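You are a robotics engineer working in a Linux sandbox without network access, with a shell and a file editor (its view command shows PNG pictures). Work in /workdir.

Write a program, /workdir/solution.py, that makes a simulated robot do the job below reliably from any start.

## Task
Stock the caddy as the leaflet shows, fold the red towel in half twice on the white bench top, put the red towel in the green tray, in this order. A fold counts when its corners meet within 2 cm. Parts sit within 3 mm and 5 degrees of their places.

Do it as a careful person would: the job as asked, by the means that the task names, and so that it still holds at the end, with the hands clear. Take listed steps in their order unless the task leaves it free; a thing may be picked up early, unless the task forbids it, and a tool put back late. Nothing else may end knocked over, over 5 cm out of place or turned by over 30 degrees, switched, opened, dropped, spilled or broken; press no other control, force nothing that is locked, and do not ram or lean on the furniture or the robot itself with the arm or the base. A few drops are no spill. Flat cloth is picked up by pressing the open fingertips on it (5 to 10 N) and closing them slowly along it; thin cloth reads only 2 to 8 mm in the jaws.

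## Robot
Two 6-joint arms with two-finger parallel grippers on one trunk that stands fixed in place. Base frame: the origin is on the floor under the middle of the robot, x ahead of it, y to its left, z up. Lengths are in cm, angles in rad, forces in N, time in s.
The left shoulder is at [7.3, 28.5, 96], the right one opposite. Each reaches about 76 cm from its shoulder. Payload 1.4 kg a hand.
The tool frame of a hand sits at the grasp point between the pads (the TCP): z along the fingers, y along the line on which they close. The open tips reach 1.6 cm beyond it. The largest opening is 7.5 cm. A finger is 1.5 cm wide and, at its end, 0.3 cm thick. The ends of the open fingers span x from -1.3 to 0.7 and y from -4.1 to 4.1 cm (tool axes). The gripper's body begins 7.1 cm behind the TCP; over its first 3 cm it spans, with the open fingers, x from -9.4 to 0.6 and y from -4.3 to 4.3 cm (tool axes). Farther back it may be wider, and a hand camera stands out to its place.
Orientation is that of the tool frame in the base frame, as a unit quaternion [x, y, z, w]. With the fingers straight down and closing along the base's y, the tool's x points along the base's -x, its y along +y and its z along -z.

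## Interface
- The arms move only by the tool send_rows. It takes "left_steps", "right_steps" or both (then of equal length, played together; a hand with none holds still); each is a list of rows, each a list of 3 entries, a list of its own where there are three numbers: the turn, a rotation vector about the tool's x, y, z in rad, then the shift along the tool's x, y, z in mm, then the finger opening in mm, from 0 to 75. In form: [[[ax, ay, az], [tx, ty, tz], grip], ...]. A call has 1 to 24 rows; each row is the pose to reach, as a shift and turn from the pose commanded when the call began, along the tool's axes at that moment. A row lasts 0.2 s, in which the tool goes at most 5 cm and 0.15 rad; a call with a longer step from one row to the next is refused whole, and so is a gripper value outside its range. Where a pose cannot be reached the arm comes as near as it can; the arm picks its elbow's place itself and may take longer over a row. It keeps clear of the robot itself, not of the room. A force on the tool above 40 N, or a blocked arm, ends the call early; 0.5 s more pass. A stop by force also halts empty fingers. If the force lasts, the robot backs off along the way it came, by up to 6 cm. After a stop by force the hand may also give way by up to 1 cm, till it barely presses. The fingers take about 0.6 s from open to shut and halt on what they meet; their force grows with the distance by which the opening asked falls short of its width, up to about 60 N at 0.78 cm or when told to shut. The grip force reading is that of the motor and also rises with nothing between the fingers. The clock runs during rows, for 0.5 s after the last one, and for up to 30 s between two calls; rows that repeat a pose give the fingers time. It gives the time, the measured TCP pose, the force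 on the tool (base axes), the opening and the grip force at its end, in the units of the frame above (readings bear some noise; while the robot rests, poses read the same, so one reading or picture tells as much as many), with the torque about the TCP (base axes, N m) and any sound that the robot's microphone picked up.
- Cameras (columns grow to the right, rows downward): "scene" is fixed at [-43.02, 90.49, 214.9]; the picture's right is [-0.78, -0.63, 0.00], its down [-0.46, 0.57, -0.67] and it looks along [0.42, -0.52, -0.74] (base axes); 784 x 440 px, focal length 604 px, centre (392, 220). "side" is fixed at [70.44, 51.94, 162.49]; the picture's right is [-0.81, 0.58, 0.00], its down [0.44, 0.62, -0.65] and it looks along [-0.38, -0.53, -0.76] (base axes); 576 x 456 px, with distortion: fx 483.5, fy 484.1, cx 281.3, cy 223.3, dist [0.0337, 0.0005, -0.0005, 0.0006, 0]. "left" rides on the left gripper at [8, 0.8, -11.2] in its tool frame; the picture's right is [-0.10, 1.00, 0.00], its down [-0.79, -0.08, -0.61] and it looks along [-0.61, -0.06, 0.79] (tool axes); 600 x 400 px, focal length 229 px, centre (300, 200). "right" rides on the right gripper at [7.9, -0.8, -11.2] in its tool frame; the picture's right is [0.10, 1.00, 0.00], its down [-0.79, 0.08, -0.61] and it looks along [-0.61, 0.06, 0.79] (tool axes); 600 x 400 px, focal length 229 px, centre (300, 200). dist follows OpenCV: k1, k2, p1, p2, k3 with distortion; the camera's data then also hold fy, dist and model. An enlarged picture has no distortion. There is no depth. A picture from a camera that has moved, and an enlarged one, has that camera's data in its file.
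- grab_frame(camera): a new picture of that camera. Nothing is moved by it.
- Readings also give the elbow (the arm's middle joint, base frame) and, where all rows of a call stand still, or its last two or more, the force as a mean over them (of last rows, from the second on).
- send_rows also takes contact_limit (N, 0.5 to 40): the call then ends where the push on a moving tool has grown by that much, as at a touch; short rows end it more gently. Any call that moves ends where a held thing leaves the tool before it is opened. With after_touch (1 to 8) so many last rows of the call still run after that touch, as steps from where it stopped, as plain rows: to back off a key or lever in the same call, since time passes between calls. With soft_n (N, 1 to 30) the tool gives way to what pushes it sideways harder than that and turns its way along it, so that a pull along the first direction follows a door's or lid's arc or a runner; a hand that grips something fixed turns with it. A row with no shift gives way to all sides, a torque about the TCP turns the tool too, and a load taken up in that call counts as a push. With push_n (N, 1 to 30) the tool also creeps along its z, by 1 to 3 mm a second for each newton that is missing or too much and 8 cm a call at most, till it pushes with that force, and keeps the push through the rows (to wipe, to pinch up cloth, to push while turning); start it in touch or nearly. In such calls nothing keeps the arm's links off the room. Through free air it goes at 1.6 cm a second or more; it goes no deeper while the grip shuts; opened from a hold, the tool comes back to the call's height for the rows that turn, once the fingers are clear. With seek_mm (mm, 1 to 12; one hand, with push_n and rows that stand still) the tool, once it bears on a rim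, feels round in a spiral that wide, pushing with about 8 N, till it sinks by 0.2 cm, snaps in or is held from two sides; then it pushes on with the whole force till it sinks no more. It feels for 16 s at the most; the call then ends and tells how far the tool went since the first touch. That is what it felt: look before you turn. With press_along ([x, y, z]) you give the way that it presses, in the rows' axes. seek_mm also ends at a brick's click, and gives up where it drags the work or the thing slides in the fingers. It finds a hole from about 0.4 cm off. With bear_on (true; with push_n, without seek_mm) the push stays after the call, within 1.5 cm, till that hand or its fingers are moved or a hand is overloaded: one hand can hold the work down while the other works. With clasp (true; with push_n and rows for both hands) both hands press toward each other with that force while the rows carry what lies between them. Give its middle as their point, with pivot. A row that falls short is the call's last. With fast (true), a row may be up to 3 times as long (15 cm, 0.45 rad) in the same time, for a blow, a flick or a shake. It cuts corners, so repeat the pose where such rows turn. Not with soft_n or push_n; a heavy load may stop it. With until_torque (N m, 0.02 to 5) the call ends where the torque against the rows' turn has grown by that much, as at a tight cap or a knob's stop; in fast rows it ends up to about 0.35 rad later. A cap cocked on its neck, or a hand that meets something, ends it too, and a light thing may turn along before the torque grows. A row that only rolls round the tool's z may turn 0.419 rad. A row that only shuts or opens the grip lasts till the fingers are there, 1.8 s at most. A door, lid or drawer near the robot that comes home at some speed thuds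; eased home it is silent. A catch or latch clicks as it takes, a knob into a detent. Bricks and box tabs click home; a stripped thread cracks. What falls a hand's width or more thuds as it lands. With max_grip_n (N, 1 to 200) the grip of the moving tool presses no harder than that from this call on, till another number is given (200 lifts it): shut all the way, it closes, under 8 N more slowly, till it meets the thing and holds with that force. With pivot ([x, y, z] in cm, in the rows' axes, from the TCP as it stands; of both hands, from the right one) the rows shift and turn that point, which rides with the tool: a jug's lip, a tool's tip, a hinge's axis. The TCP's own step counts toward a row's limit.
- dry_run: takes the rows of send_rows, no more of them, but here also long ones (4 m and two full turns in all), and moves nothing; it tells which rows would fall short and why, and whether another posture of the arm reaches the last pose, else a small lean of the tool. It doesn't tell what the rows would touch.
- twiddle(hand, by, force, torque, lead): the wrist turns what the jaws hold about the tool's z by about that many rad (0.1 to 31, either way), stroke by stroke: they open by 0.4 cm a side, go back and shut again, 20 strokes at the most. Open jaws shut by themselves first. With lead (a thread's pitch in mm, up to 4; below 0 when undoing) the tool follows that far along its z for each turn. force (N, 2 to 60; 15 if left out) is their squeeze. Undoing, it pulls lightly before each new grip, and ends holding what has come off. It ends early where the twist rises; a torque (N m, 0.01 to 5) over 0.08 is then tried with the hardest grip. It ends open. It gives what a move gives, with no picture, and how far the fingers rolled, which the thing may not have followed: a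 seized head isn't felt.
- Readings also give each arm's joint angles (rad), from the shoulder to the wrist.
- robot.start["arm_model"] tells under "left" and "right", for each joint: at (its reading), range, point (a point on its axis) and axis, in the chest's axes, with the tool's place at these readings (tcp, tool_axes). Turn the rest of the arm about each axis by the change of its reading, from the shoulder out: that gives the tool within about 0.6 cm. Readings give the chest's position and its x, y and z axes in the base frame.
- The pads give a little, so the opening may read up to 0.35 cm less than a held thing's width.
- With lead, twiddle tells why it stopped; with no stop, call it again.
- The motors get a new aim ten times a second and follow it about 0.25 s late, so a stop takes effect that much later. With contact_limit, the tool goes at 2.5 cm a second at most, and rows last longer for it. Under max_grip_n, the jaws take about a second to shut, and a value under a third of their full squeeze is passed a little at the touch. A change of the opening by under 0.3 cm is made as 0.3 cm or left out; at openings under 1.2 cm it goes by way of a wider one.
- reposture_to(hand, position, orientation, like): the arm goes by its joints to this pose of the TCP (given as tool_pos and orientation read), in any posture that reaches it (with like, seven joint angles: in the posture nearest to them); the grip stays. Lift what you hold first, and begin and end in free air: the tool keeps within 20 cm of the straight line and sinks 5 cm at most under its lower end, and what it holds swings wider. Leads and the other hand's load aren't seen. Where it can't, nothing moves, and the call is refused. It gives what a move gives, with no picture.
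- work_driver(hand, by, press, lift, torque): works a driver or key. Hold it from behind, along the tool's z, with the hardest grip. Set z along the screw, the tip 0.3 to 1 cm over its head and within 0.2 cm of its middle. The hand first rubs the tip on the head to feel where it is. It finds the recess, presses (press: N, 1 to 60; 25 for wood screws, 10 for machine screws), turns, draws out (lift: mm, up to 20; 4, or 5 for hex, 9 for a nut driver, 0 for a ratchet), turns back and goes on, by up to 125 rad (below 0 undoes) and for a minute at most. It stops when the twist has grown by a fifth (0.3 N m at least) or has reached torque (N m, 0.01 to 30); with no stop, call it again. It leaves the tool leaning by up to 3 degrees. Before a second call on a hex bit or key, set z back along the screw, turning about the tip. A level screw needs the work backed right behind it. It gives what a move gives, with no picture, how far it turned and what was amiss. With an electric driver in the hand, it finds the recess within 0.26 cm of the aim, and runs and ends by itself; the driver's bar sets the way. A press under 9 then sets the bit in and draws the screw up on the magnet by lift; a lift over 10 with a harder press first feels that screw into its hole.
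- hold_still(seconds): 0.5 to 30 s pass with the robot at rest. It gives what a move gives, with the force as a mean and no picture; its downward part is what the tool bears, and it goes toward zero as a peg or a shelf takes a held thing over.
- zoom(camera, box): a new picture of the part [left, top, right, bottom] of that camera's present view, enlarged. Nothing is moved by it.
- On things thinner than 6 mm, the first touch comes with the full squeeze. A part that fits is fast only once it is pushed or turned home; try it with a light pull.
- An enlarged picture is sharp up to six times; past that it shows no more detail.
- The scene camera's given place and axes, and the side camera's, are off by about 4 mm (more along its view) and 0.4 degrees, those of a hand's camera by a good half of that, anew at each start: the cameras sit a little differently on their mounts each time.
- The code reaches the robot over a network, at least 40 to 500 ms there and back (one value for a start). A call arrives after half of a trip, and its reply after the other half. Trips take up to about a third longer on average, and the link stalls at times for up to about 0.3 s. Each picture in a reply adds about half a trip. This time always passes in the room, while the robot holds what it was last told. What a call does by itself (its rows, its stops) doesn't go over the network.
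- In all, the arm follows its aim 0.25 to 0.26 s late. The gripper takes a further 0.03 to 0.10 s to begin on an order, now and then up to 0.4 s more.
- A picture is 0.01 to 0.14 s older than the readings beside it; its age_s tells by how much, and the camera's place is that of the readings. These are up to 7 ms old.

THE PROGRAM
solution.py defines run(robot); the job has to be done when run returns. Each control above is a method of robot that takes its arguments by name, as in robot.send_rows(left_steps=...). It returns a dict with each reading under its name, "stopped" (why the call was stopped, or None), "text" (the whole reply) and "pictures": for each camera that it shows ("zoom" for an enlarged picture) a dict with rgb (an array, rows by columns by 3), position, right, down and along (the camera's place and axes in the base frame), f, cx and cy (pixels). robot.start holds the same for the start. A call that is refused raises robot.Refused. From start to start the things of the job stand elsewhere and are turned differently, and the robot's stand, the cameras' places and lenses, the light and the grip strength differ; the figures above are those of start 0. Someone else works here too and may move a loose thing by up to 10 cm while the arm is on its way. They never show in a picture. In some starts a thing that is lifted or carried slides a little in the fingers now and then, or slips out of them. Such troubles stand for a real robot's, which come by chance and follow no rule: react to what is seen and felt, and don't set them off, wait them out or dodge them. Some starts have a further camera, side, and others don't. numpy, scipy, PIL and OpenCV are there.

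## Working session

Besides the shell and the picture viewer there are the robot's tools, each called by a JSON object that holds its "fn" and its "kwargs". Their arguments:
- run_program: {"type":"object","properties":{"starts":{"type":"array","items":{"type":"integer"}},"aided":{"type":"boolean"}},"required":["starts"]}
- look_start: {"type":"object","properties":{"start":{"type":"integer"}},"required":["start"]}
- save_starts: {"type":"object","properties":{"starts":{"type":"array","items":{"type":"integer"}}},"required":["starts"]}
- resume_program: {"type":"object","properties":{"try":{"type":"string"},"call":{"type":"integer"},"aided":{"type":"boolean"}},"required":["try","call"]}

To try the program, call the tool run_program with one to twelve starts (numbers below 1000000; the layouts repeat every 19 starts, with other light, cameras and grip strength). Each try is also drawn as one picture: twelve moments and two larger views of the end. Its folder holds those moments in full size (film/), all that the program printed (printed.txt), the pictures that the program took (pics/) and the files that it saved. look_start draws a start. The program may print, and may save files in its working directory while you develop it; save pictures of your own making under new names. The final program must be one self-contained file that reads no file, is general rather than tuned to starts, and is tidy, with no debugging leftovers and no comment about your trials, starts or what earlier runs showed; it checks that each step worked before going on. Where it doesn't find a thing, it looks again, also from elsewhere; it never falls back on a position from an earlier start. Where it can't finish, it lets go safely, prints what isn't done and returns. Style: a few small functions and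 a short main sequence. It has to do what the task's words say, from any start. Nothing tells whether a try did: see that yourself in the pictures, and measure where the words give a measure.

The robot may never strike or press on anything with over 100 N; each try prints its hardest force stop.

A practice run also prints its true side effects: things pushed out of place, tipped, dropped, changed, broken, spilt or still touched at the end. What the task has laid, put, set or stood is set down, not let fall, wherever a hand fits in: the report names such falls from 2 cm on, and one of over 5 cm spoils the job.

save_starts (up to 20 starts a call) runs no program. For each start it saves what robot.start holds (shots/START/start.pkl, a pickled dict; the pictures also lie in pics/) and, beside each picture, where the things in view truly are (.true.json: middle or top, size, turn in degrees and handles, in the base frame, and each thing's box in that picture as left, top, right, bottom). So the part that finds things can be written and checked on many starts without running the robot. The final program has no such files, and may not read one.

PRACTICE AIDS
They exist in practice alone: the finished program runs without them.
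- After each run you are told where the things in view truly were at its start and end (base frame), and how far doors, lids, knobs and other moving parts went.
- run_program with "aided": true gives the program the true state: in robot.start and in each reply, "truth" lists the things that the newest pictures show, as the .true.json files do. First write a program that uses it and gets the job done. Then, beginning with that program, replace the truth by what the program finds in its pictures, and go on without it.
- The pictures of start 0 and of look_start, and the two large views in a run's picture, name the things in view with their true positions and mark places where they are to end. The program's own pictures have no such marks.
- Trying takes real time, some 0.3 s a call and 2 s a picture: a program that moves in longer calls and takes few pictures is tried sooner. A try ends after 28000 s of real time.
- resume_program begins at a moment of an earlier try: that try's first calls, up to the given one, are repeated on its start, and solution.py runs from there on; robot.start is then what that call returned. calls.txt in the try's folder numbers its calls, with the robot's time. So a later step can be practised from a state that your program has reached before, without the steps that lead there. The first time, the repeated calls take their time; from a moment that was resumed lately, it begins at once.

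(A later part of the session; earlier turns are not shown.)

View /workdir/v/a.png

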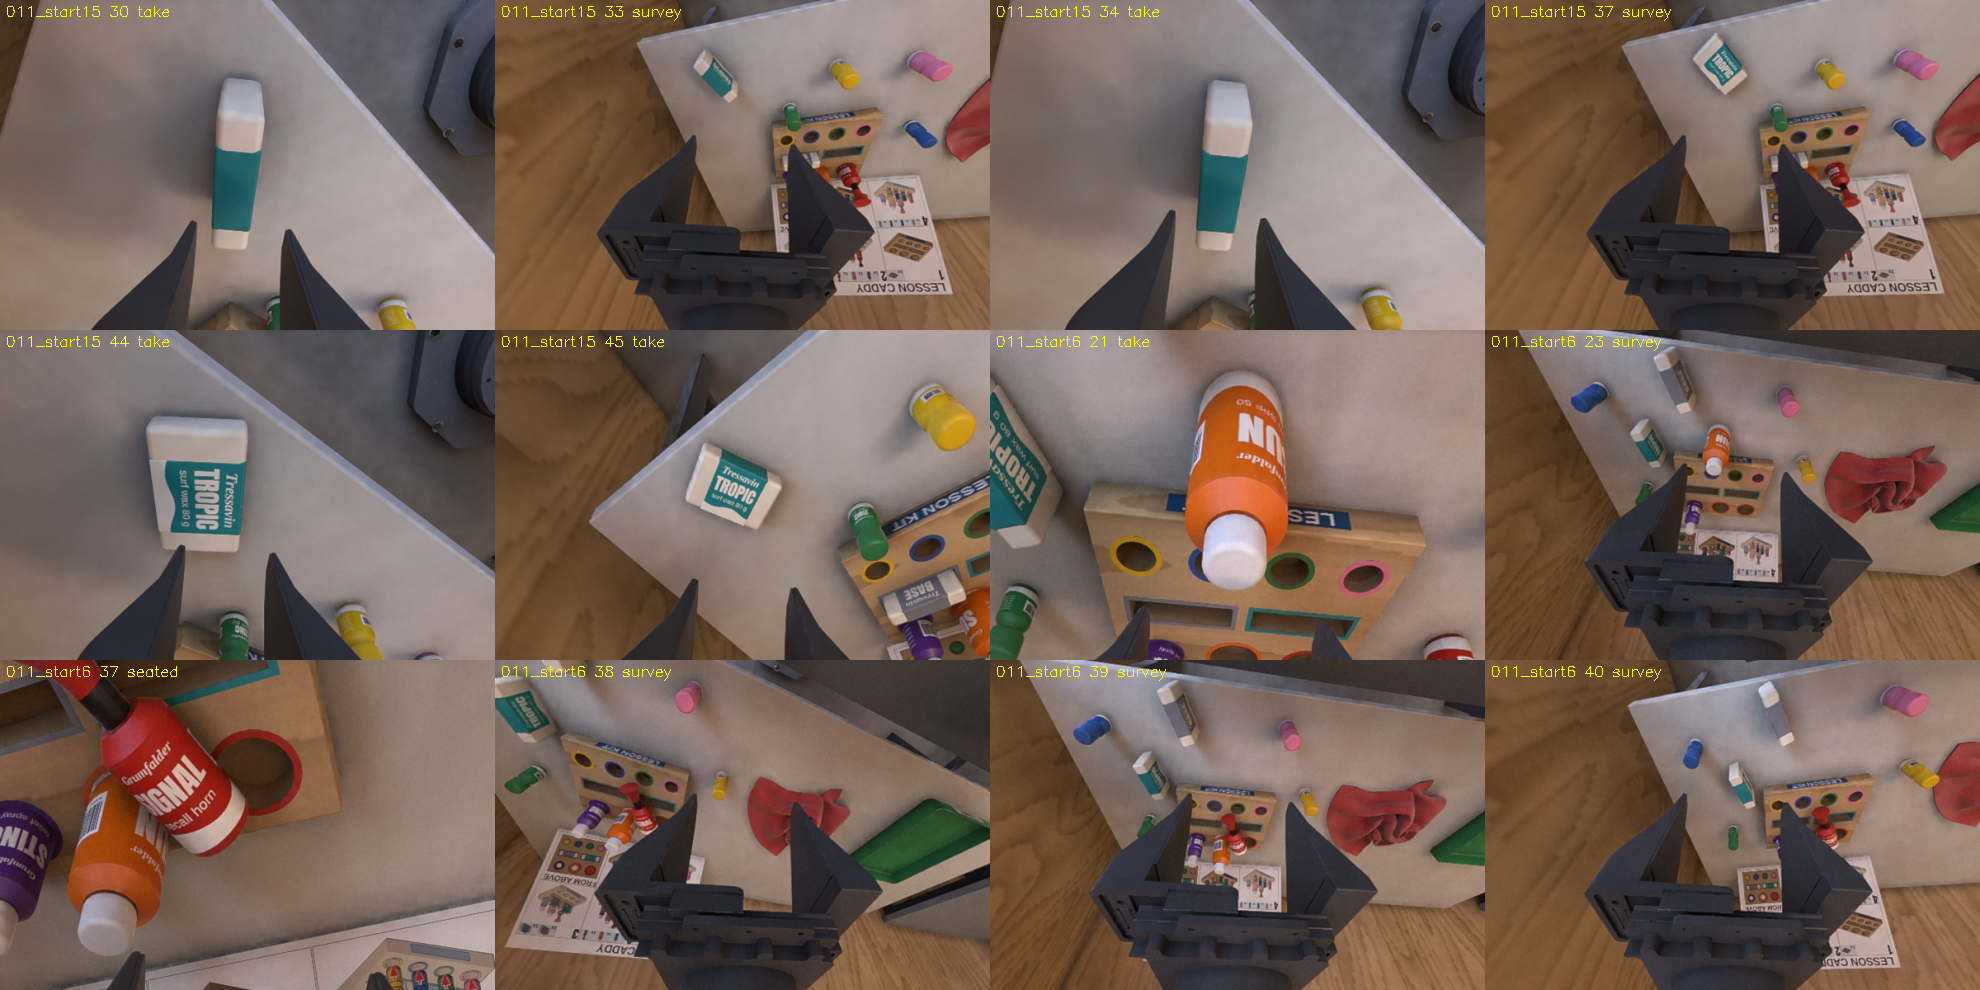

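```bash
cd /workdir && ls -la . src dev runs | head -120 && wc -l src/* dev/*.py
```

```text
.:
total 112
drwxr-xr-x 10 agent agent  4096 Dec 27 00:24 .
drwxr-xr-x 22 root  root   4096 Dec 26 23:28 ..
drwxr-xr-x  2 agent agent  4096 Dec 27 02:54 __pycache__
drwxr-xr-x  2 agent agent  4096 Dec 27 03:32 dev
drwxr-xr-x  2 agent agent  4096 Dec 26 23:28 pics
drwxr-xr-x 57 agent agent  4096 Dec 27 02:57 runs
drwxr-xr-x 21 agent agent  4096 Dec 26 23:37 shots
-rw-r--r--  1 agent agent 71315 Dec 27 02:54 solution.py
drwxr-xr-x  2 agent agent  4096 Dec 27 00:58 src
drwxr-xr-x  3 agent agent  4096 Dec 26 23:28 start0
drwxr-xr-x  2 agent agent  4096 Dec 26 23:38 v

dev:
total 89232
drwxr-xr-x  2 agent agent     4096 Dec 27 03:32 .
drwxr-xr-x 10 agent agent     4096 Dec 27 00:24 ..
-rwxr-xr-x  1 agent agent      151 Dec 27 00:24 build.sh
-rw-r--r--  1 agent agent 91012813 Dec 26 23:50 cal.pkl
-rw-r--r--  1 agent agent     1647 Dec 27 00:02 cols.py
-rw-r--r--  1 agent agent     2498 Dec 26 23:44 e1.py
-rw-r--r--  1 agent agent     1334 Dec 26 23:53 e2.py
-rw-r--r--  1 agent agent    11152 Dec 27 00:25 e3.py
-rw-r--r--  1 agent agent     9178 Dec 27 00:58 e4.py
-rw-r--r--  1 agent agent     8074 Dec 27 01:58 e5.py
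-rw-r--r--  1 agent agent     8236 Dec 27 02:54 e6.py
-rw-r--r--  1 agent agent     1585 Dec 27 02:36 e6d.py
-rw-r--r--  1 agent agent     3702 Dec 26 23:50 fit0.py
-rw-r--r--  1 agent agent     2375 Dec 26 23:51 fit1.py
-rw-r--r--  1 agent agent      650 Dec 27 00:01 fr.py
-rw-r--r--  1 agent agent      991 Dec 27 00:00 hand.py
-rw-r--r--  1 agent agent     2062 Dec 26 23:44 kin0.py
-rw-r--r--  1 agent agent     1557 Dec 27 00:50 lib.py
-rw-r--r--  1 agent agent     3588 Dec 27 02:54 mock.py
-rw-r--r--  1 agent agent     1319 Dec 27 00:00 prof.py
-rw-r--r--  1 agent agent     1340 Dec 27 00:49 prof2.py
-rw-r--r--  1 agent agent     1358 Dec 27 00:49 prof3.py
-rw-r--r--  1 agent agent     2524 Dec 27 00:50 prof4.py
-rw-r--r--  1 agent agent      369 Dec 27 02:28 q1.py
-rw-r--r--  1 agent agent      842 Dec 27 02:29 q2.py
-rw-r--r--  1 agent agent      516 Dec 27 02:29 q3.py
-rw-r--r--  1 agent agent     1014 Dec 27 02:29 q4.py
-rw-r--r--  1 agent agent      927 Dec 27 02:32 q5.py
-rw-r--r--  1 agent agent      443 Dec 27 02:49 q6.py
-rw-r--r--  1 agent agent      958 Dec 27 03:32 s1.py
-rw-r--r--  1 agent agent      586 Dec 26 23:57 show.py
-rw-r--r--  1 agent agent    69590 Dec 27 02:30 sol_e5.py
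-rw-r--r--  1 agent agent    71315 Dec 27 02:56 sol_e6.py
-rw-r--r--  1 agent agent      380 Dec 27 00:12 t1.py
-rw-r--r--  1 agent agent     1276 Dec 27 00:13 t2.py
-rw-r--r--  1 agent agent      578 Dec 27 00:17 t3.py
-rw-r--r--  1 agent agent     1070 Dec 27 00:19 t4.py
-rw-r--r--  1 agent agent     1511 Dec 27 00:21 t5.py
-rw-r--r--  1 agent agent     1577 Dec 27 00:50 t6.py
-rw-r--r--  1 agent agent      346 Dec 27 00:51 t7.py
-rw-r--r--  1 agent agent      879 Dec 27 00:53 t8.py
-rw-r--r--  1 agent agent     7009 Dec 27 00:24 tab.py
-rw-r--r--  1 agent agent     1440 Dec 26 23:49 util.py
-rw-r--r--  1 agent agent     1120 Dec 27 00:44 vw.py
-rw-r--r--  1 agent agent      736 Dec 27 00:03 wall.py
-rw-r--r--  1 agent agent     2569 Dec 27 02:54 wr.py
-rw-r--r--  1 agent agent     3207 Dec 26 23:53 x0.py
-rw-r--r--  1 agent agent     1374 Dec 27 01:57 xlog.py

runs:
total 228
drwxr-xr-x 57 agent agent 4096 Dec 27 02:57 .
drwxr-xr-x 10 agent agent 4096 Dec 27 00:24 ..
drwxr-xr-x  4 agent agent 4096 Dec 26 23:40 002_start4
drwxr-xr-x  4 agent agent 4096 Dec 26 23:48 003_start0
drwxr-xr-x  4 agent agent 4096 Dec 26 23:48 003_start18
drwxr-xr-x  4 agent agent 4096 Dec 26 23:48 003_start7
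drwxr-xr-x  4 agent agent 4096 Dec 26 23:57 004_start13
drwxr-xr-x  4 agent agent 4096 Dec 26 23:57 004_start14
drwxr-xr-x  4 agent agent 4096 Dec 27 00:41 005_start0
drwxr-xr-x  4 agent agent 4096 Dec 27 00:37 005_start12
drwxr-xr-x  4 agent agent 4096 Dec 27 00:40 005_start13
drwxr-xr-x  4 agent agent 4096 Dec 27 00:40 005_start14
drwxr-xr-x  4 agent agent 4096 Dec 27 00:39 005_start18
drwxr-xr-x  4 agent agent 4096 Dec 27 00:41 005_start2
drwxr-xr-x  4 agent agent 4096 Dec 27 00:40 005_start3
drwxr-xr-x  4 agent agent 4096 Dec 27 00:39 005_start4
drwxr-xr-x  4 agent agent 4096 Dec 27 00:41 005_start7
drwxr-xr-x  4 agent agent 4096 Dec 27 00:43 005_start9
drwxr-xr-x  4 agent agent 4096 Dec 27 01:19 006_start0
drwxr-xr-x  4 agent agent 4096 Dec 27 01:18 006_start1
drwxr-xr-x  4 agent agent 4096 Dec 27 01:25 006_start11
drwxr-xr-x  4 agent agent 4096 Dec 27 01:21 006_start12
drwxr-xr-x  4 agent agent 4096 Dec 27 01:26 006_start13
drwxr-xr-x  4 agent agent 4096 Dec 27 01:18 006_start14
drwxr-xr-x  4 agent agent 4096 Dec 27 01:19 006_start15
drwxr-xr-x  4 agent agent 4096 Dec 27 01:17 006_start18
drwxr-xr-x  4 agent agent 4096 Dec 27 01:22 006_start2
drwxr-xr-x  4 agent agent 4096 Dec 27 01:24 006_start4
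drwxr-xr-x  4 agent agent 4096 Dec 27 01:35 006_start7
drwxr-xr-x  4 agent agent 4096 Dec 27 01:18 006_start9
drwxr-xr-x  4 agent agent 4096 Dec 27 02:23 007_start0
drwxr-xr-x  4 agent agent 4096 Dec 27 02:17 007_start12
drwxr-xr-x  4 agent agent 4096 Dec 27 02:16 007_start14
drwxr-xr-x  4 agent agent 4096 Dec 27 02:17 007_start15
drwxr-xr-x  4 agent agent 4096 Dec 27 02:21 007_start18
drwxr-xr-x  4 agent agent 4096 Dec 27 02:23 007_start2
drwxr-xr-x  4 agent agent 4096 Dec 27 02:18 007_start3
drwxr-xr-x  4 agent agent 4096 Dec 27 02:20 007_start5
drwxr-xr-x  4 agent agent 4096 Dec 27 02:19 007_start6
drwxr-xr-x  4 agent agent 4096 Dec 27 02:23 007_start7
drwxr-xr-x  4 agent agent 4096 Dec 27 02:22 007_start8
drwxr-xr-x  4 agent agent 4096 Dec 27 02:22 007_start9
drwxr-xr-x  4 agent agent 4096 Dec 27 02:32 008_start15
drwxr-xr-x  4 agent agent 4096 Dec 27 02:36 009_start3
drwxr-xr-x  4 agent agent 4096 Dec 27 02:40 010_start2
drwxr-xr-x  4 agent agent 4096 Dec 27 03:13 011_start0
drwxr-xr-x  4 agent agent 4096 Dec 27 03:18 011_start12
drwxr-xr-x  4 agent agent 4096 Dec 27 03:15 011_start14
drwxr-xr-x  4 agent agent 4096 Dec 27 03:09 011_start15
drwxr-xr-x  4 agent agent 4096 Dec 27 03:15 011_start18
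drwxr-xr-x  4 agent agent 4096 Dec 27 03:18 011_start2
drwxr-xr-x  4 agent agent 4096 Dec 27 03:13 011_start3
drwxr-xr-x  4 agent agent 4096 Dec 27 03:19 011_start4
   154 src/a_geometry.py
   214 src/b_vision.py
   152 src/c_rig.py
   178 src/d_items.py
   108 src/e_survey.py
    54 src/f_plan.py
   196 src/g_stock.py
    53 src/i_cloth.py
    36 dev/cols.py
    41 dev/e1.py
    24 dev/e2.py
   160 dev/e3.py
   121 dev/e4.py
   104 dev/e5.py
   116 dev/e6.py
    31 dev/e6d.py
    60 dev/fit0.py
    32 dev/fit1.py
    12 dev/fr.py
    21 dev/hand.py
    39 dev/kin0.py
    22 dev/lib.py
    56 dev/mock.py
    22 dev/prof.py
    21 dev/prof2.py
    25 dev/prof3.py
    35 dev/prof4.py
     7 dev/q1.py
    13 dev/q2.py
     7 dev/q3.py
    16 dev/q4.py
    20 dev/q5.py
     8 dev/q6.py
    17 dev/s1.py
    14 dev/show.py
  1249 dev/sol_e5.py
  1294 dev/sol_e6.py
     9 dev/t1.py
    17 dev/t2.py
    13 dev/t3.py
    17 dev/t4.py
    22 dev/t5.py
    20 dev/t6.py
     6 dev/t7.py
    14 dev/t8.py
     5 dev/tab.py
    27 dev/util.py
    24 dev/vw.py
    11 dev/wall.py
    38 dev/wr.py
    55 dev/x0.py
    26 dev/xlog.py
  5036 total
```

```bash
cd /workdir && cat src/a_geometry.py src/b_vision.py src/c_rig.py
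```

```text
"""Stock the caddy as the leaflet shows, fold the red towel twice and lay it in the green tray.

Lengths are in cm, in the base frame. A pose is a 4x4 matrix.
"""
import cv2
import numpy as np
from numpy.linalg import inv, norm
from scipy import ndimage
from scipy.spatial.transform import Rotation

BENCH = 74.0
UP = np.array([0.0, 0.0, 1.0])
SIDE = {"left": 1, "right": -1}


class Failed(Exception):
    """A step could not be done."""


# ---------------------------------------------------------------- geometry

def pose(place=(0, 0, 0), turn=(0, 0, 0)):
    """A pose from a place and a rotation vector or matrix."""
    T = np.eye(4)
    T[:3, 3] = place
    T[:3, :3] = turn if np.ndim(turn) == 2 else cv2.Rodrigues(np.array(turn, float))[0]
    return T


def twist(T):
    """The rotation vector and the shift of a pose."""
    return np.r_[Rotation.from_matrix(T[:3, :3]).as_rotvec(), T[:3, 3]]


def nudged(T, step):
    return T @ pose(step[3:], step[:3])


def shifted(T, by):
    return pose(by) @ T


def turned(T, turn, pivot):
    """The pose turned about a point by a rotation vector in base axes."""
    return pose(pivot, turn) @ shifted(T, np.negative(pivot))


def raised(T, z):
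    return shifted(T, UP * (z - T[2, 3]))


def angle_between(A, B):
    return np.degrees(norm(twist(inv(A) @ B)[:3]))


def apply(T, points):
    return np.asarray(points, float) @ T[:3, :3].T + T[:3, 3]


def unit(v):
    return v / (norm(v, axis=-1, keepdims=True) + 1e-9)


def heading(v):
    return np.degrees(np.arctan2(v[1], v[0]))


def ray(angle):
    return np.stack([np.cos(np.radians(angle)), np.sin(np.radians(angle))], -1)


def standing(xy, yaw=0.0, z=BENCH):
    return pose([xy[0], xy[1], z], UP * np.radians(yaw))


def tool(place, yaw=0.0, tilt=0.0, lean=0.0):
    """A tool pose: fingers down, camera looking along yaw, tips swung forward by tilt and sideways by lean."""
    R = Rotation.from_euler("ZYX", [yaw, -tilt, lean], degrees=True).as_matrix()
    return pose(place, R @ np.diag([-1.0, 1.0, -1.0]))


def grid(*axes):
    return np.stack(np.meshgrid(*axes, indexing="ij"), -1)


# ---------------------------------------------------------------- arm model

SHOULDER, UPPER, FORE, WRIST, TCP = 2.0, 26.4, (24.5, 6.0), 7.4, (4.4, 0.0, 16.63)
JOINT_LOW = np.array([-2.5, -1.45, 0.6, -1.48, 0.15, -1.97])
JOINT_HIGH = np.array([2.5, 2.0, 2.8, 1.48, 3.0, 1.97])
FOOT = {hand: pose((6, 30 * side, 96)) for hand, side in SIDE.items()}


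def forward(q):
    """The tool's pose from the arm's foot, for joints swing, shoulder, elbow, pitch, side and roll."""
    T = pose(turn=(0, 0, q[0])) @ pose((SHOULDER, 0, 0), (0, q[1], 0))
    T = T @ pose((0, 0, UPPER), (0, q[2] - np.pi / 2, 0)) @ pose((FORE[0], 0, FORE[1]), (0, q[3], 0))
    T = T @ pose((WRIST, 0, 0), (0, 0, q[4] - np.pi / 2)) @ pose(turn=(0, np.pi / 2, 0))
    return T @ pose(turn=(0, 0, q[5])) @ pose(TCP)


def inverse(T):
    """The joints for a tool pose from the arm's foot; beyond its reach the elbow is straight."""
    x, z = T[:3, 0], T[:3, 2]
    wrist = apply(T, np.negative(TCP))
    swing = np.arctan2(wrist[1], wrist[0])
    out = np.array([np.cos(swing), np.sin(swing), 0])
    pitch = np.arctan2(-z[2], z @ out)
    side = np.arcsin(np.clip(z[1] * out[0] - z[0] * out[1], -1, 1))
    far = np.hypot(*wrist[:2]) - SHOULDER - WRIST * np.cos(pitch)
    high = wrist[2] + WRIST * np.sin(pitch)
    fore = np.hypot(*FORE)
    bend = np.arccos(np.clip((far ** 2 + high ** 2 - UPPER ** 2 - fore ** 2) / (2 * UPPER * fore), -1, 1))
    shoulder = np.arctan2(far, high) - np.arctan2(fore * np.sin(bend), UPPER + fore * np.cos(bend))
    elbow = bend + np.arctan2(FORE[1], FORE[0])
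    under = -np.sin(pitch) * out - np.cos(pitch) * UP
    roll = np.arctan2(np.linalg.det([x, z, under]), x @ under)
    return np.array([swing, shoulder, elbow, pitch - shoulder - elbow + np.pi / 2, np.pi / 2 + side, roll])


def joints(hand, T):
    return inverse(inv(FOOT[hand]) @ T)


def reachable(hand, T, slack=0.0):
    q = joints(hand, T)
    return bool((q > JOINT_LOW - slack).all() and (q < JOINT_HIGH + slack).all())


def within_reach(hand, T, most=70, pivot=None, slacks=(0.0, 0.08)):
    """The pose with the fingers swung away from the arm's foot, or toward it, just far enough to reach it."""
    axis = np.cross(unit((T[:3, 3] - FOOT[hand][:3, 3]) * [1, 1, 0]), UP)
    for slack in slacks:
        for angle in np.radians(sorted(np.arange(-(most // 3) * 1.5, most + 1, 1.5), key=abs)):
            swung = turned(T, angle * axis, T[:3, 3] if pivot is None else pivot)
            if reachable(hand, swung, slack):
                return swung
    raise Failed(f"{T[:3, 3].round()} is out of the {hand} hand's reach")


def finger_points(opening, side):
    z = np.arange(1.6, -6.3, -0.65)
    front = np.interp(-z, [-1.6, 3.1, 4.9], [-0.7, -4.6, -9.2])
    thick = np.interp(-z, [-1.6, 6.2], [0.35, 2.9])
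    return np.array([(x, side * (opening / 2 + t), at) for at, f, full in zip(z, front, thick)
                     for x in np.linspace(f, 0.6, int(2.6 - f / 1.2)) for t in (0, full)])


def hand_points(hand, opening):
    """Points over the fingers, the palm and the camera, in the tool's frame."""
    palm = grid(np.linspace(-9.4, 0.6, 9), np.linspace(-4.3, 4.3, 9), [-6.2, -9.5]).reshape(-1, 3)
    camera = grid([6.3, 8, 9.7], np.array([-1.4, 0, 1.4]) + 0.8 * SIDE[hand], [-9.5, -11.2, -12.9]).reshape(-1, 3)
    stalk = grid(np.arange(1, 7), [0], [-11.5]).reshape(-1, 3)
    return np.concatenate([finger_points(opening, -1), finger_points(opening, 1), palm, camera, stalk])


# ---------------------------------------------------------------- pictures

# Colours as (red over green, blue over yellow), in logarithms against the bench top, with their spread.
COLOURS = {"horn": (1.05, -0.65, 0.2), "lotion": (0.62, -1.1, 0.16), "spray": (0.3, 0.55, 0.2),
           "teal": (-0.7, 0.45, 0.17), "grey": (-0.09, 0.2, 0.09), "pink": (0.48, 0.04, 0.12),
           "green": (-0.55, -0.08, 0.18), "blue": (-0.4, 0.7, 0.17), "yellow": (0.17, -1.15, 0.16),
           "towel": (0.55, -0.25, 0.22), "tray": (-0.45, -0.08, 0.18)}


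def camera_pose(picture):
    axes = np.stack([picture["right"], picture["down"], picture["along"]], 1)
    return pose(picture["position"], Rotation.from_matrix(axes).as_matrix())


class View:
    """A picture with its camera's pose."""

    def __init__(self, camera, picture, T, white):
        self.camera, self.rgb = camera, picture["rgb"].astype(np.float32)
        self.read, self.T, self.f = camera_pose(picture), T, picture["f"]
        self.centre = np.array([picture["cx"], picture["cy"]])
        self.size = np.array(self.rgb.shape[1::-1])
        self.white = self.bench_colour() if white is None else white
        r, g, b = np.log((cv2.GaussianBlur(self.rgb, (0, 0), 0.7) + 15) / (self.white + 15)).transpose(2, 0, 1).astype(np.float32)
        self.hue = np.dstack([r - g, b - (r + g) / 2])
        self.light = (r + g + b) / 3
        self.maps, self.free = {}, np.ones(self.light.shape, np.uint8)

    def bench_colour(self):
        uv = self.project(grid(np.arange(36, 70), np.arange(-55, 56), [BENCH])[:, :, 0])
        seen = self.sample(self.rgb, uv).reshape(-1, 3)
        pale = seen[(seen.min(1) > 0.6 * seen.max(1)) & (seen.mean(1) > 70)]
        return np.median(pale if len(pale) > 20 else self.rgb.reshape(-1, 3), 0)

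    def project(self, points):
        p = apply(inv(self.T), points)
        return self.centre + self.f * p[..., :2] / np.maximum(p[..., 2:], 0.5)

    def rays(self, uv):
        d = (np.asarray(uv) - self.centre) / self.f
        return np.concatenate([d, np.ones_like(d[..., :1])], -1) @ self.T[:3, :3].T

    def on_level(self, uv, z):
        d = self.rays(uv)
        return self.T[:3, 3] + d * (z - self.T[2, 3]) / np.minimum(d[..., 2:], -0.01)

    def inside(self, uv, margin=2):
        return ((uv > margin) & (uv < self.size - margin)).all(-1)

    def hide(self, points):
        """Mark the part of the picture that a convex thing covers."""
        cv2.fillConvexPoly(self.free, cv2.convexHull(np.clip(self.project(points), -2e4, 2e4).astype(np.int32)), 0)

    def hide_hand(self, from_camera, opening):
        palm = grid([-9.4, 1.2], [-4.6, 4.6], [-6.0, -13.0]).reshape(-1, 3)
        for part in (finger_points(opening, -1), finger_points(opening, 1), palm):
            self.hide(apply(self.T @ from_camera, part))

    def clear(self, uv):
        u, v = np.moveaxis(np.clip(uv, 0, self.size - 1).astype(int), -1, 0)
        return self.inside(uv) & (self.free[v, u] > 0)

    @staticmethod
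    def sample(image, uv):
        return cv2.remap(image, np.clip(uv - 0.5, -9e3, 9e3).astype(np.float32), None, cv2.INTER_LINEAR)

    def like(self, colour):
        """For each pixel, how much it looks like the colour, from 0 to 1."""
        if colour == "pale" and colour not in self.maps:
            self.maps[colour] = np.clip(2.2 - norm(self.hue, axis=2) / 0.2, 0, 1) * np.clip(self.light * 4 + 3, 0, 1)
        if colour not in self.maps:
            *hue, spread = COLOURS[colour]
            u = unit(np.array(hue))
            along, across = self.hue @ u / norm(hue), self.hue @ [-u[1], u[0]]
            alike = np.clip((along - 0.3) / 0.4, 0, 1) * np.exp(-0.5 * (across / spread) ** 2)
            if colour == "grey":
                alike *= np.clip(3.2 - along, 0, 1) * np.clip((self.light + 1.15) / 0.2, 0, 1)
            self.maps[colour] = alike.astype(np.float32)
        return self.maps[colour]


def find_edges(view, colour, uv, normal, reach):
    """Along each normal, the distance in pixels to where the colour ends, and how plain that edge is."""
    steps = np.arange(-np.ceil(reach) - 4, np.ceil(reach) + 4.1, 0.5)
    line = uv[:, None] + normal[:, None] * steps[:, None]
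    aside = normal[:, None, ::-1] * [1, -1]
    rgb = sum(view.sample(view.rgb, line + k * aside) for k in (-1, 0, 1)) / (3 * view.white.mean())
    sharp = norm(ndimage.gaussian_filter1d(rgb, 1.6, 1, order=1), axis=2)
    if colour:
        fall = -ndimage.gaussian_filter1d(view.sample(view.like(colour), line), 4, 1, order=1)
        score = np.clip(fall * 14, 0, 1) * sharp
    else:
        score = sharp
    k = (score * np.exp(-0.5 * (steps / reach) ** 2))[:, 8:-8].argmax(1) + 8
    rows = np.arange(len(uv))
    a, b, c = (sharp[rows, k + i] for i in (-1, 0, 1))
    fine = np.clip((a - c) / np.minimum(2 * (a - 2 * b + c), -1e-6), -1.5, 1.5)
    plain = np.clip(score[rows, k] / 0.012 - 0.3, 0, 1) * view.inside(line[:, 0]) * view.inside(line[:, -1])
    return steps[k] + fine / 2, plain


def fit_outline(view, outline, T0, prior, reach, guess=None):
    """Refine a thing's pose T0 from its edges, which lie within reach of where the guess puts them.

    outline(eye) gives (colour, points, outward normals) in the thing's frame; prior is the covariance
    of a twist in that frame. Returns the twist, its covariance and the share of the edges that fit.
    """
    x = np.zeros(6) if guess is None else twist(inv(T0) @ guess)
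    known = inv(prior + 1e-10 * np.eye(6))
    scale = view.f / norm(view.T[:3, 3] - T0[:3, 3])
    blur = max(0.6, view.f / 700)
    for width in np.geomspace(max(reach * scale, 3), 2.5 * blur, 6):
        T = nudged(T0, x)
        points, found, normals, weights = [], [], [], []
        for colour, P, N in outline(apply(inv(T), view.T[:3, 3])):
            uv = view.project(apply(T, P[:, 0]))
            if not view.inside(uv).any():
                continue
            normal = unit(view.project(apply(T, P[:, 1])) - uv)[:, ::-1] * [1, -1]
            normal *= np.sign(((view.project(apply(T, P[:, 0] + 0.02 * N)) - uv) * normal).sum(1, keepdims=True))
            off, plain = find_edges(view, colour, uv, normal, width)
            keep = view.inside(uv, 6) & view.clear(uv + 3 * normal) & view.clear(uv - 3 * normal)
            points.append(P[keep, 0])
            found.append((uv + normal * off[:, None])[keep])
            normals.append(normal[keep])
            weights.append(plain[keep])
        if sum(map(len, points)) < 10:
            return x * 0, prior, 0.0
        points, found, normals, weights = map(np.concatenate, (points, found, normals, weights))

        def miss(x):
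            return ((view.project(apply(nudged(T0, x), points)) - found) * normals).sum(1)

        J = np.stack([(miss(x + d) - miss(x)) / 1e-4 for d in 1e-4 * np.eye(6)], 1)
        noise = max(blur, width / 3) ** 2 * max(1, len(points) / 40)
        for _ in range(5):
            r = miss(x)
            w = weights / (1 + (r / (0.35 * width)) ** 2) ** 2 / noise
            information = J.T @ (J * w[:, None]) + known
            x = x - np.linalg.solve(information, J.T @ (w * r) + known @ x)
    return x, inv(information), float(np.mean(weights * (abs(miss(x)) < 2 * blur)))


# ---------------------------------------------------------------- the caddy

# Pockets in the leaflet's order: place in the caddy's frame (on its top, x toward the back row) and radius.
POCKETS = {"spray": (6.2, -7.0, 1.85), "lotion": (6.2, 0.0, 2.35), "horn": (6.2, 7.0, 2.1),
           "grey": (0.0, -5.0, None), "teal": (0.0, 5.0, None),
           "yellow": (-5.8, -8.1, 1.4), "blue": (-5.8, -2.7, 1.4), "green": (-5.8, 2.7, 1.4), "pink": (-5.8, 8.1, 1.4)}
CADDY, SLOT, RIM, POCKET_DEPTH, WOOD = (9.5, 11.0, 3.0), (1.2, 4.2), 0.4, 2.2, (0.17, -0.35)


def rim(name, out):
    """Points round a pocket, that far out from its edge, and their outward normals."""
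    x, y, radius = POCKETS[name]
    if radius:
        N = np.c_[ray(np.arange(0, 360, 12)), np.zeros(30)]
        return [x, y, 0] + N * (radius + out), N
    long = [(s * (SLOT[0] + out), t, 0, s, 0, 0) for s in (-1, 1) for t in np.linspace(-3.9, 3.9, 12)]
    short = [(t, s * (SLOT[1] + out), 0, 0, s, 0) for s in (-1, 1) for t in np.linspace(-0.9, 0.9, 5)]
    both = np.array(long + short)
    return [x, y, 0] + both[:, :3], both[:, 3:]


def segments(points, along):
    """Short pieces of an edge: each point with a second one a little farther along the edge."""
    return np.stack([points, points + 0.02 * np.asarray(along)], 1)


def rims_outline(names):
    parts = []
    for name in names:
        (inner, N), (outer, _) = rim(name, 0), rim(name, RIM)
        along = np.cross(np.r_[N, N], UP)
        parts.append((name, segments(np.r_[inner, outer], along), np.r_[-N, N]))
    return lambda eye: parts


def caddy_template(filled, yaw, cell):
    """The caddy from above, in hue and lightness, with a strip of bench round it."""
    axis = np.arange(-12.5, 12.51, cell)
    p = grid(axis, axis) @ standing((0, 0), yaw)[:2, :2]
    image = np.zeros((len(axis), len(axis), 3), np.float32)
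    image[(abs(p) < CADDY[:2]).all(-1)] = (*WOOD, -0.2)
    for name, (x, y, radius) in POCKETS.items():
        out = norm(p - (x, y), axis=-1) - radius if radius else (abs(p - (x, y)) - SLOT).max(-1)
        image[out < RIM] = (*COLOURS[name][:2], -0.5)
        if name not in filled:
            image[out < 0] = (*WOOD, -0.8)
    return image


def search_caddy(view, filled, near, span, yaws):
    """The caddy's pose where it fits the picture best, and how well it does."""
    cell = 0.25

    def detail(image):
        return cv2.GaussianBlur(image, (0, 0), 0.3 / cell) - 0.8 * cv2.GaussianBlur(image, (0, 0), 1.5 / cell)

    axis = np.arange(-span - 12.5, span + 12.51, cell)
    plane = grid(near[0] + axis, near[1] + axis, [BENCH + CADDY[2]])[:, :, 0]
    uv = view.project(plane)
    seen = detail(view.sample(np.dstack([view.hue, view.light]), uv)) * view.clear(uv)[..., None]
    seen = (np.tanh(seen * 3) + 0.01 * np.sin(plane * 9)).astype(np.float32)
    best = -1.0, None
    for yaw in yaws:
        template = np.tanh(detail(caddy_template(filled, yaw, cell)) * 3)
        score = cv2.matchTemplate(seen, template, cv2.TM_CCOEFF_NORMED)
        i, j = np.add(np.unravel_index(score.argmax(), score.shape), len(template) // 2)
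        if score.max() > best[0]:
            best = float(score.max()), standing(plane[i, j], yaw, BENCH + CADDY[2])
    return best[::-1]


# ---------------------------------------------------------------- the robot

# What the pictures have to show: each arm's joint offsets, foot and camera mount; the fixed cameras' places;
# the play that differs from one picture to the next; and the caddy's place and turn.
SPREAD = {"left": [0.015, 0.015, 0.015, 0.04, 0.03, 0.05] + [0.008] * 3 + [0.4] * 3 + [0.004] * 3 + [0.2] * 3,
          "scene": [0.007] * 3 + [0.4, 0.4, 0.8], "play": [0.003] * 3 + [0.07] * 3, "caddy": [5.0, 5.0, 10.0]}
SPREAD.update(right=SPREAD["left"], side=SPREAD["scene"])
ENDS = np.cumsum([len(v) for v in SPREAD.values()])
PART = {name: slice(end - len(SPREAD[name]), end) for name, end in zip(SPREAD, ENDS)}


class Calibration:
    """A Kalman filter for the gap between the readings and the truth, fed with pictures of the caddy."""

    def __init__(self, mounts):
        self.mounts = mounts
        self.errors = np.zeros(ENDS[-1])
        self.doubt = np.diag(np.concatenate(list(SPREAD.values())) ** 2)

    def reset(self, part, value=0.0):
        self.errors[PART[part]] = value
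        self.doubt[PART[part]] = self.doubt[:, PART[part]] = 0
        self.doubt[PART[part], PART[part]] = np.diag(np.square(SPREAD[part]))

    def true_tool(self, hand, read, errors=None):
        e = (self.errors if errors is None else errors)[PART[hand]]
        q = joints(hand, read)
        return nudged(FOOT[hand], e[6:12]) @ forward(q + e[:6]) @ inv(FOOT[hand] @ forward(q)) @ read

    def read_tool(self, hand, true):
        read = true
        for _ in range(3):
            read = read @ inv(self.true_tool(hand, read)) @ true
        return read

    def camera(self, name, read, errors=None):
        e = self.errors if errors is None else errors
        if name in SIDE:
            read = self.true_tool(name, read @ inv(self.mounts[name]), e) @ self.mounts[name]
        return nudged(read, e[PART[name]][-6:] + e[PART["play"]])

    def caddy(self, errors=None):
        x, y, yaw = (self.errors if errors is None else errors)[PART["caddy"]]
        return standing((x, y), yaw, BENCH + CADDY[2])

    def learn(self, view, guess=None, nudge=0.0):
        """Fit the pockets' rims, which may have been nudged, and learn from it. Returns the share of edges that fit."""
        def seen(errors):
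            return inv(self.camera(view.camera, view.read, errors)) @ self.caddy(errors)

        self.reset("play")
        self.doubt[PART["caddy"], PART["caddy"]] += np.diag(np.square([nudge, nudge, 3 * nudge]))
        view.T, before = self.camera(view.camera, view.read), seen(self.errors)
        H = np.stack([twist(inv(before) @ seen(self.errors + d)) / 1e-4 for d in 1e-4 * np.eye(ENDS[-1])], 1)
        prior = H @ self.doubt @ H.T
        x, left, share = fit_outline(view, rims_outline(POCKETS), self.caddy(), prior, 0.45, guess)
        if share > 0.3:
            gain = self.doubt @ H.T @ inv(prior)
            self.errors += gain @ x
            self.doubt -= gain @ (prior - left) @ gain.T
            view.T = self.caddy() @ inv(nudged(before, x))
            self.reset("play")
        return share


class Rig(Calibration):
    """The robot, moved and read in true poses."""

    def __init__(self, robot):
        self.robot, self.now, self.lenses = robot, robot.start, robot.start["pictures"]
        super().__init__({hand: inv(self.read(hand)) @ camera_pose(self.lenses[hand]) for hand in SIDE})
        self.opening = {hand: 7.5 for hand in SIDE}
        self.whites = {}

    def read(self, hand):
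        return pose(self.now[hand + "_tool_pos"], Rotation.from_quat(self.now[hand + "_orientation"]).as_matrix())

    def at(self, hand):
        return self.true_tool(hand, self.read(hand))

    def width(self, hand):
        return self.now[hand + "_width"]

    def send(self, paths, openings=None, **options):
        """Play each hand's poses, the first being where it is. Returns why it stopped, if it did.

        Rows count from the last command, so whatever the arm hangs behind that is made up for on the way.
        """
        rows = {}
        for hand, path in paths.items():
            grips = [self.opening[hand]] * len(path) if openings is None else openings
            steps = [twist(inv(path[0]) @ T) for T in path[1:]]
            rows[hand + "_steps"] = [[s[:3].tolist(), (10 * s[3:]).tolist(), 10 * float(grip)] for s, grip in zip(steps, grips)]
            self.opening[hand] = grips[-1]
        self.now = self.robot.send_rows(**rows, **options)
        return self.now["stopped"]

    def move(self, goals, speed=18.0, by_joints=False):
        """Take each hand through its true poses, together, in straight lines or joint by joint."""
        for _ in range(12):
            paths, passed = {hand: [self.read(hand)] for hand in goals}, []
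            for k, targets in enumerate(zip(*goals.values())):
                legs = {hand: leg(hand, paths[hand][-1], self.read_tool(hand, T), by_joints) for hand, T in zip(goals, targets)}
                steps = np.array([twist(inv(at(t)) @ at(t + 0.1)) for at in legs.values() for t in np.arange(10) / 10])
                count = int(10 * max(norm(steps[:, :3], axis=1).max() / 0.13, norm(steps[:, 3:], axis=1).max() * 5 / speed))
                for hand, at in legs.items():
                    paths[hand] += [at(t) for t in np.linspace(0, 1, count + 2)[1:]]
                passed += [k] * count + [k + 1]
            stopped = self.send({hand: path[:25] for hand, path in paths.items()})
            if stopped or len(passed) <= 24:
                return stopped
            goals = {hand: poses[passed[23]:] for hand, poses in goals.items()}
        return "the way is blocked"

    def grip(self, hands, openings, **options):
        return self.send({hand: [np.eye(4)] * (len(openings) + 1) for hand in hands}, openings, **options)

    def look(self, camera, points=None):
        """A picture from a camera, enlarged round the points if any are given. A stretched arm gets time to settle."""
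        if camera in SIDE and joints(camera, self.read(camera))[2] < 0.9:
            self.now = self.robot.hold_still(seconds=2)
        lens = self.lenses[camera]
        size = np.array(lens["rgb"].shape[1::-1])
        if points is None and camera in SIDE:
            return self.view(camera, self.robot.grab_frame(camera=camera)["pictures"][camera])
        box = [0, 0, *(size - 1)]
        if points is not None:
            read = self.read(camera) @ self.mounts[camera] if camera in SIDE else camera_pose(lens)
            p = apply(inv(self.camera(camera, read)), points).reshape(-1, 3)
            uv = np.clip([lens["cx"], lens["cy"]] + lens["f"] * p[:, :2] / np.maximum(p[:, 2:], 0.5), 0, size)
            half = size / 2 * np.clip((np.ptp(uv, axis=0) / size).max() * 1.1, 0.2, 0.99)
            middle = np.clip((uv.min(0) + uv.max(0)) / 2, half + 0.5, size - half - 0.5)
            box = [*(middle - half), *(middle + half)]
        return self.view(camera, self.robot.zoom(camera=camera, box=[float(v) for v in box])["pictures"]["zoom"])

    def view(self, camera, picture):
        view = View(camera, picture, self.camera(camera, camera_pose(picture)), self.whites.get(camera))
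        self.whites[camera] = view.white
        if camera in SIDE:
            view.hide_hand(inv(self.mounts[camera]), self.width(camera))
        return view


def leg(hand, start, end, by_joints):
    """The way from one pose to another, as a function of its share done."""
    if not by_joints:
        step = twist(inv(start) @ end)
        return lambda t: nudged(start, t * step)
    a, b = joints(hand, start), joints(hand, end)
    return lambda t: FOOT[hand] @ forward(a + t * (b - a))
```

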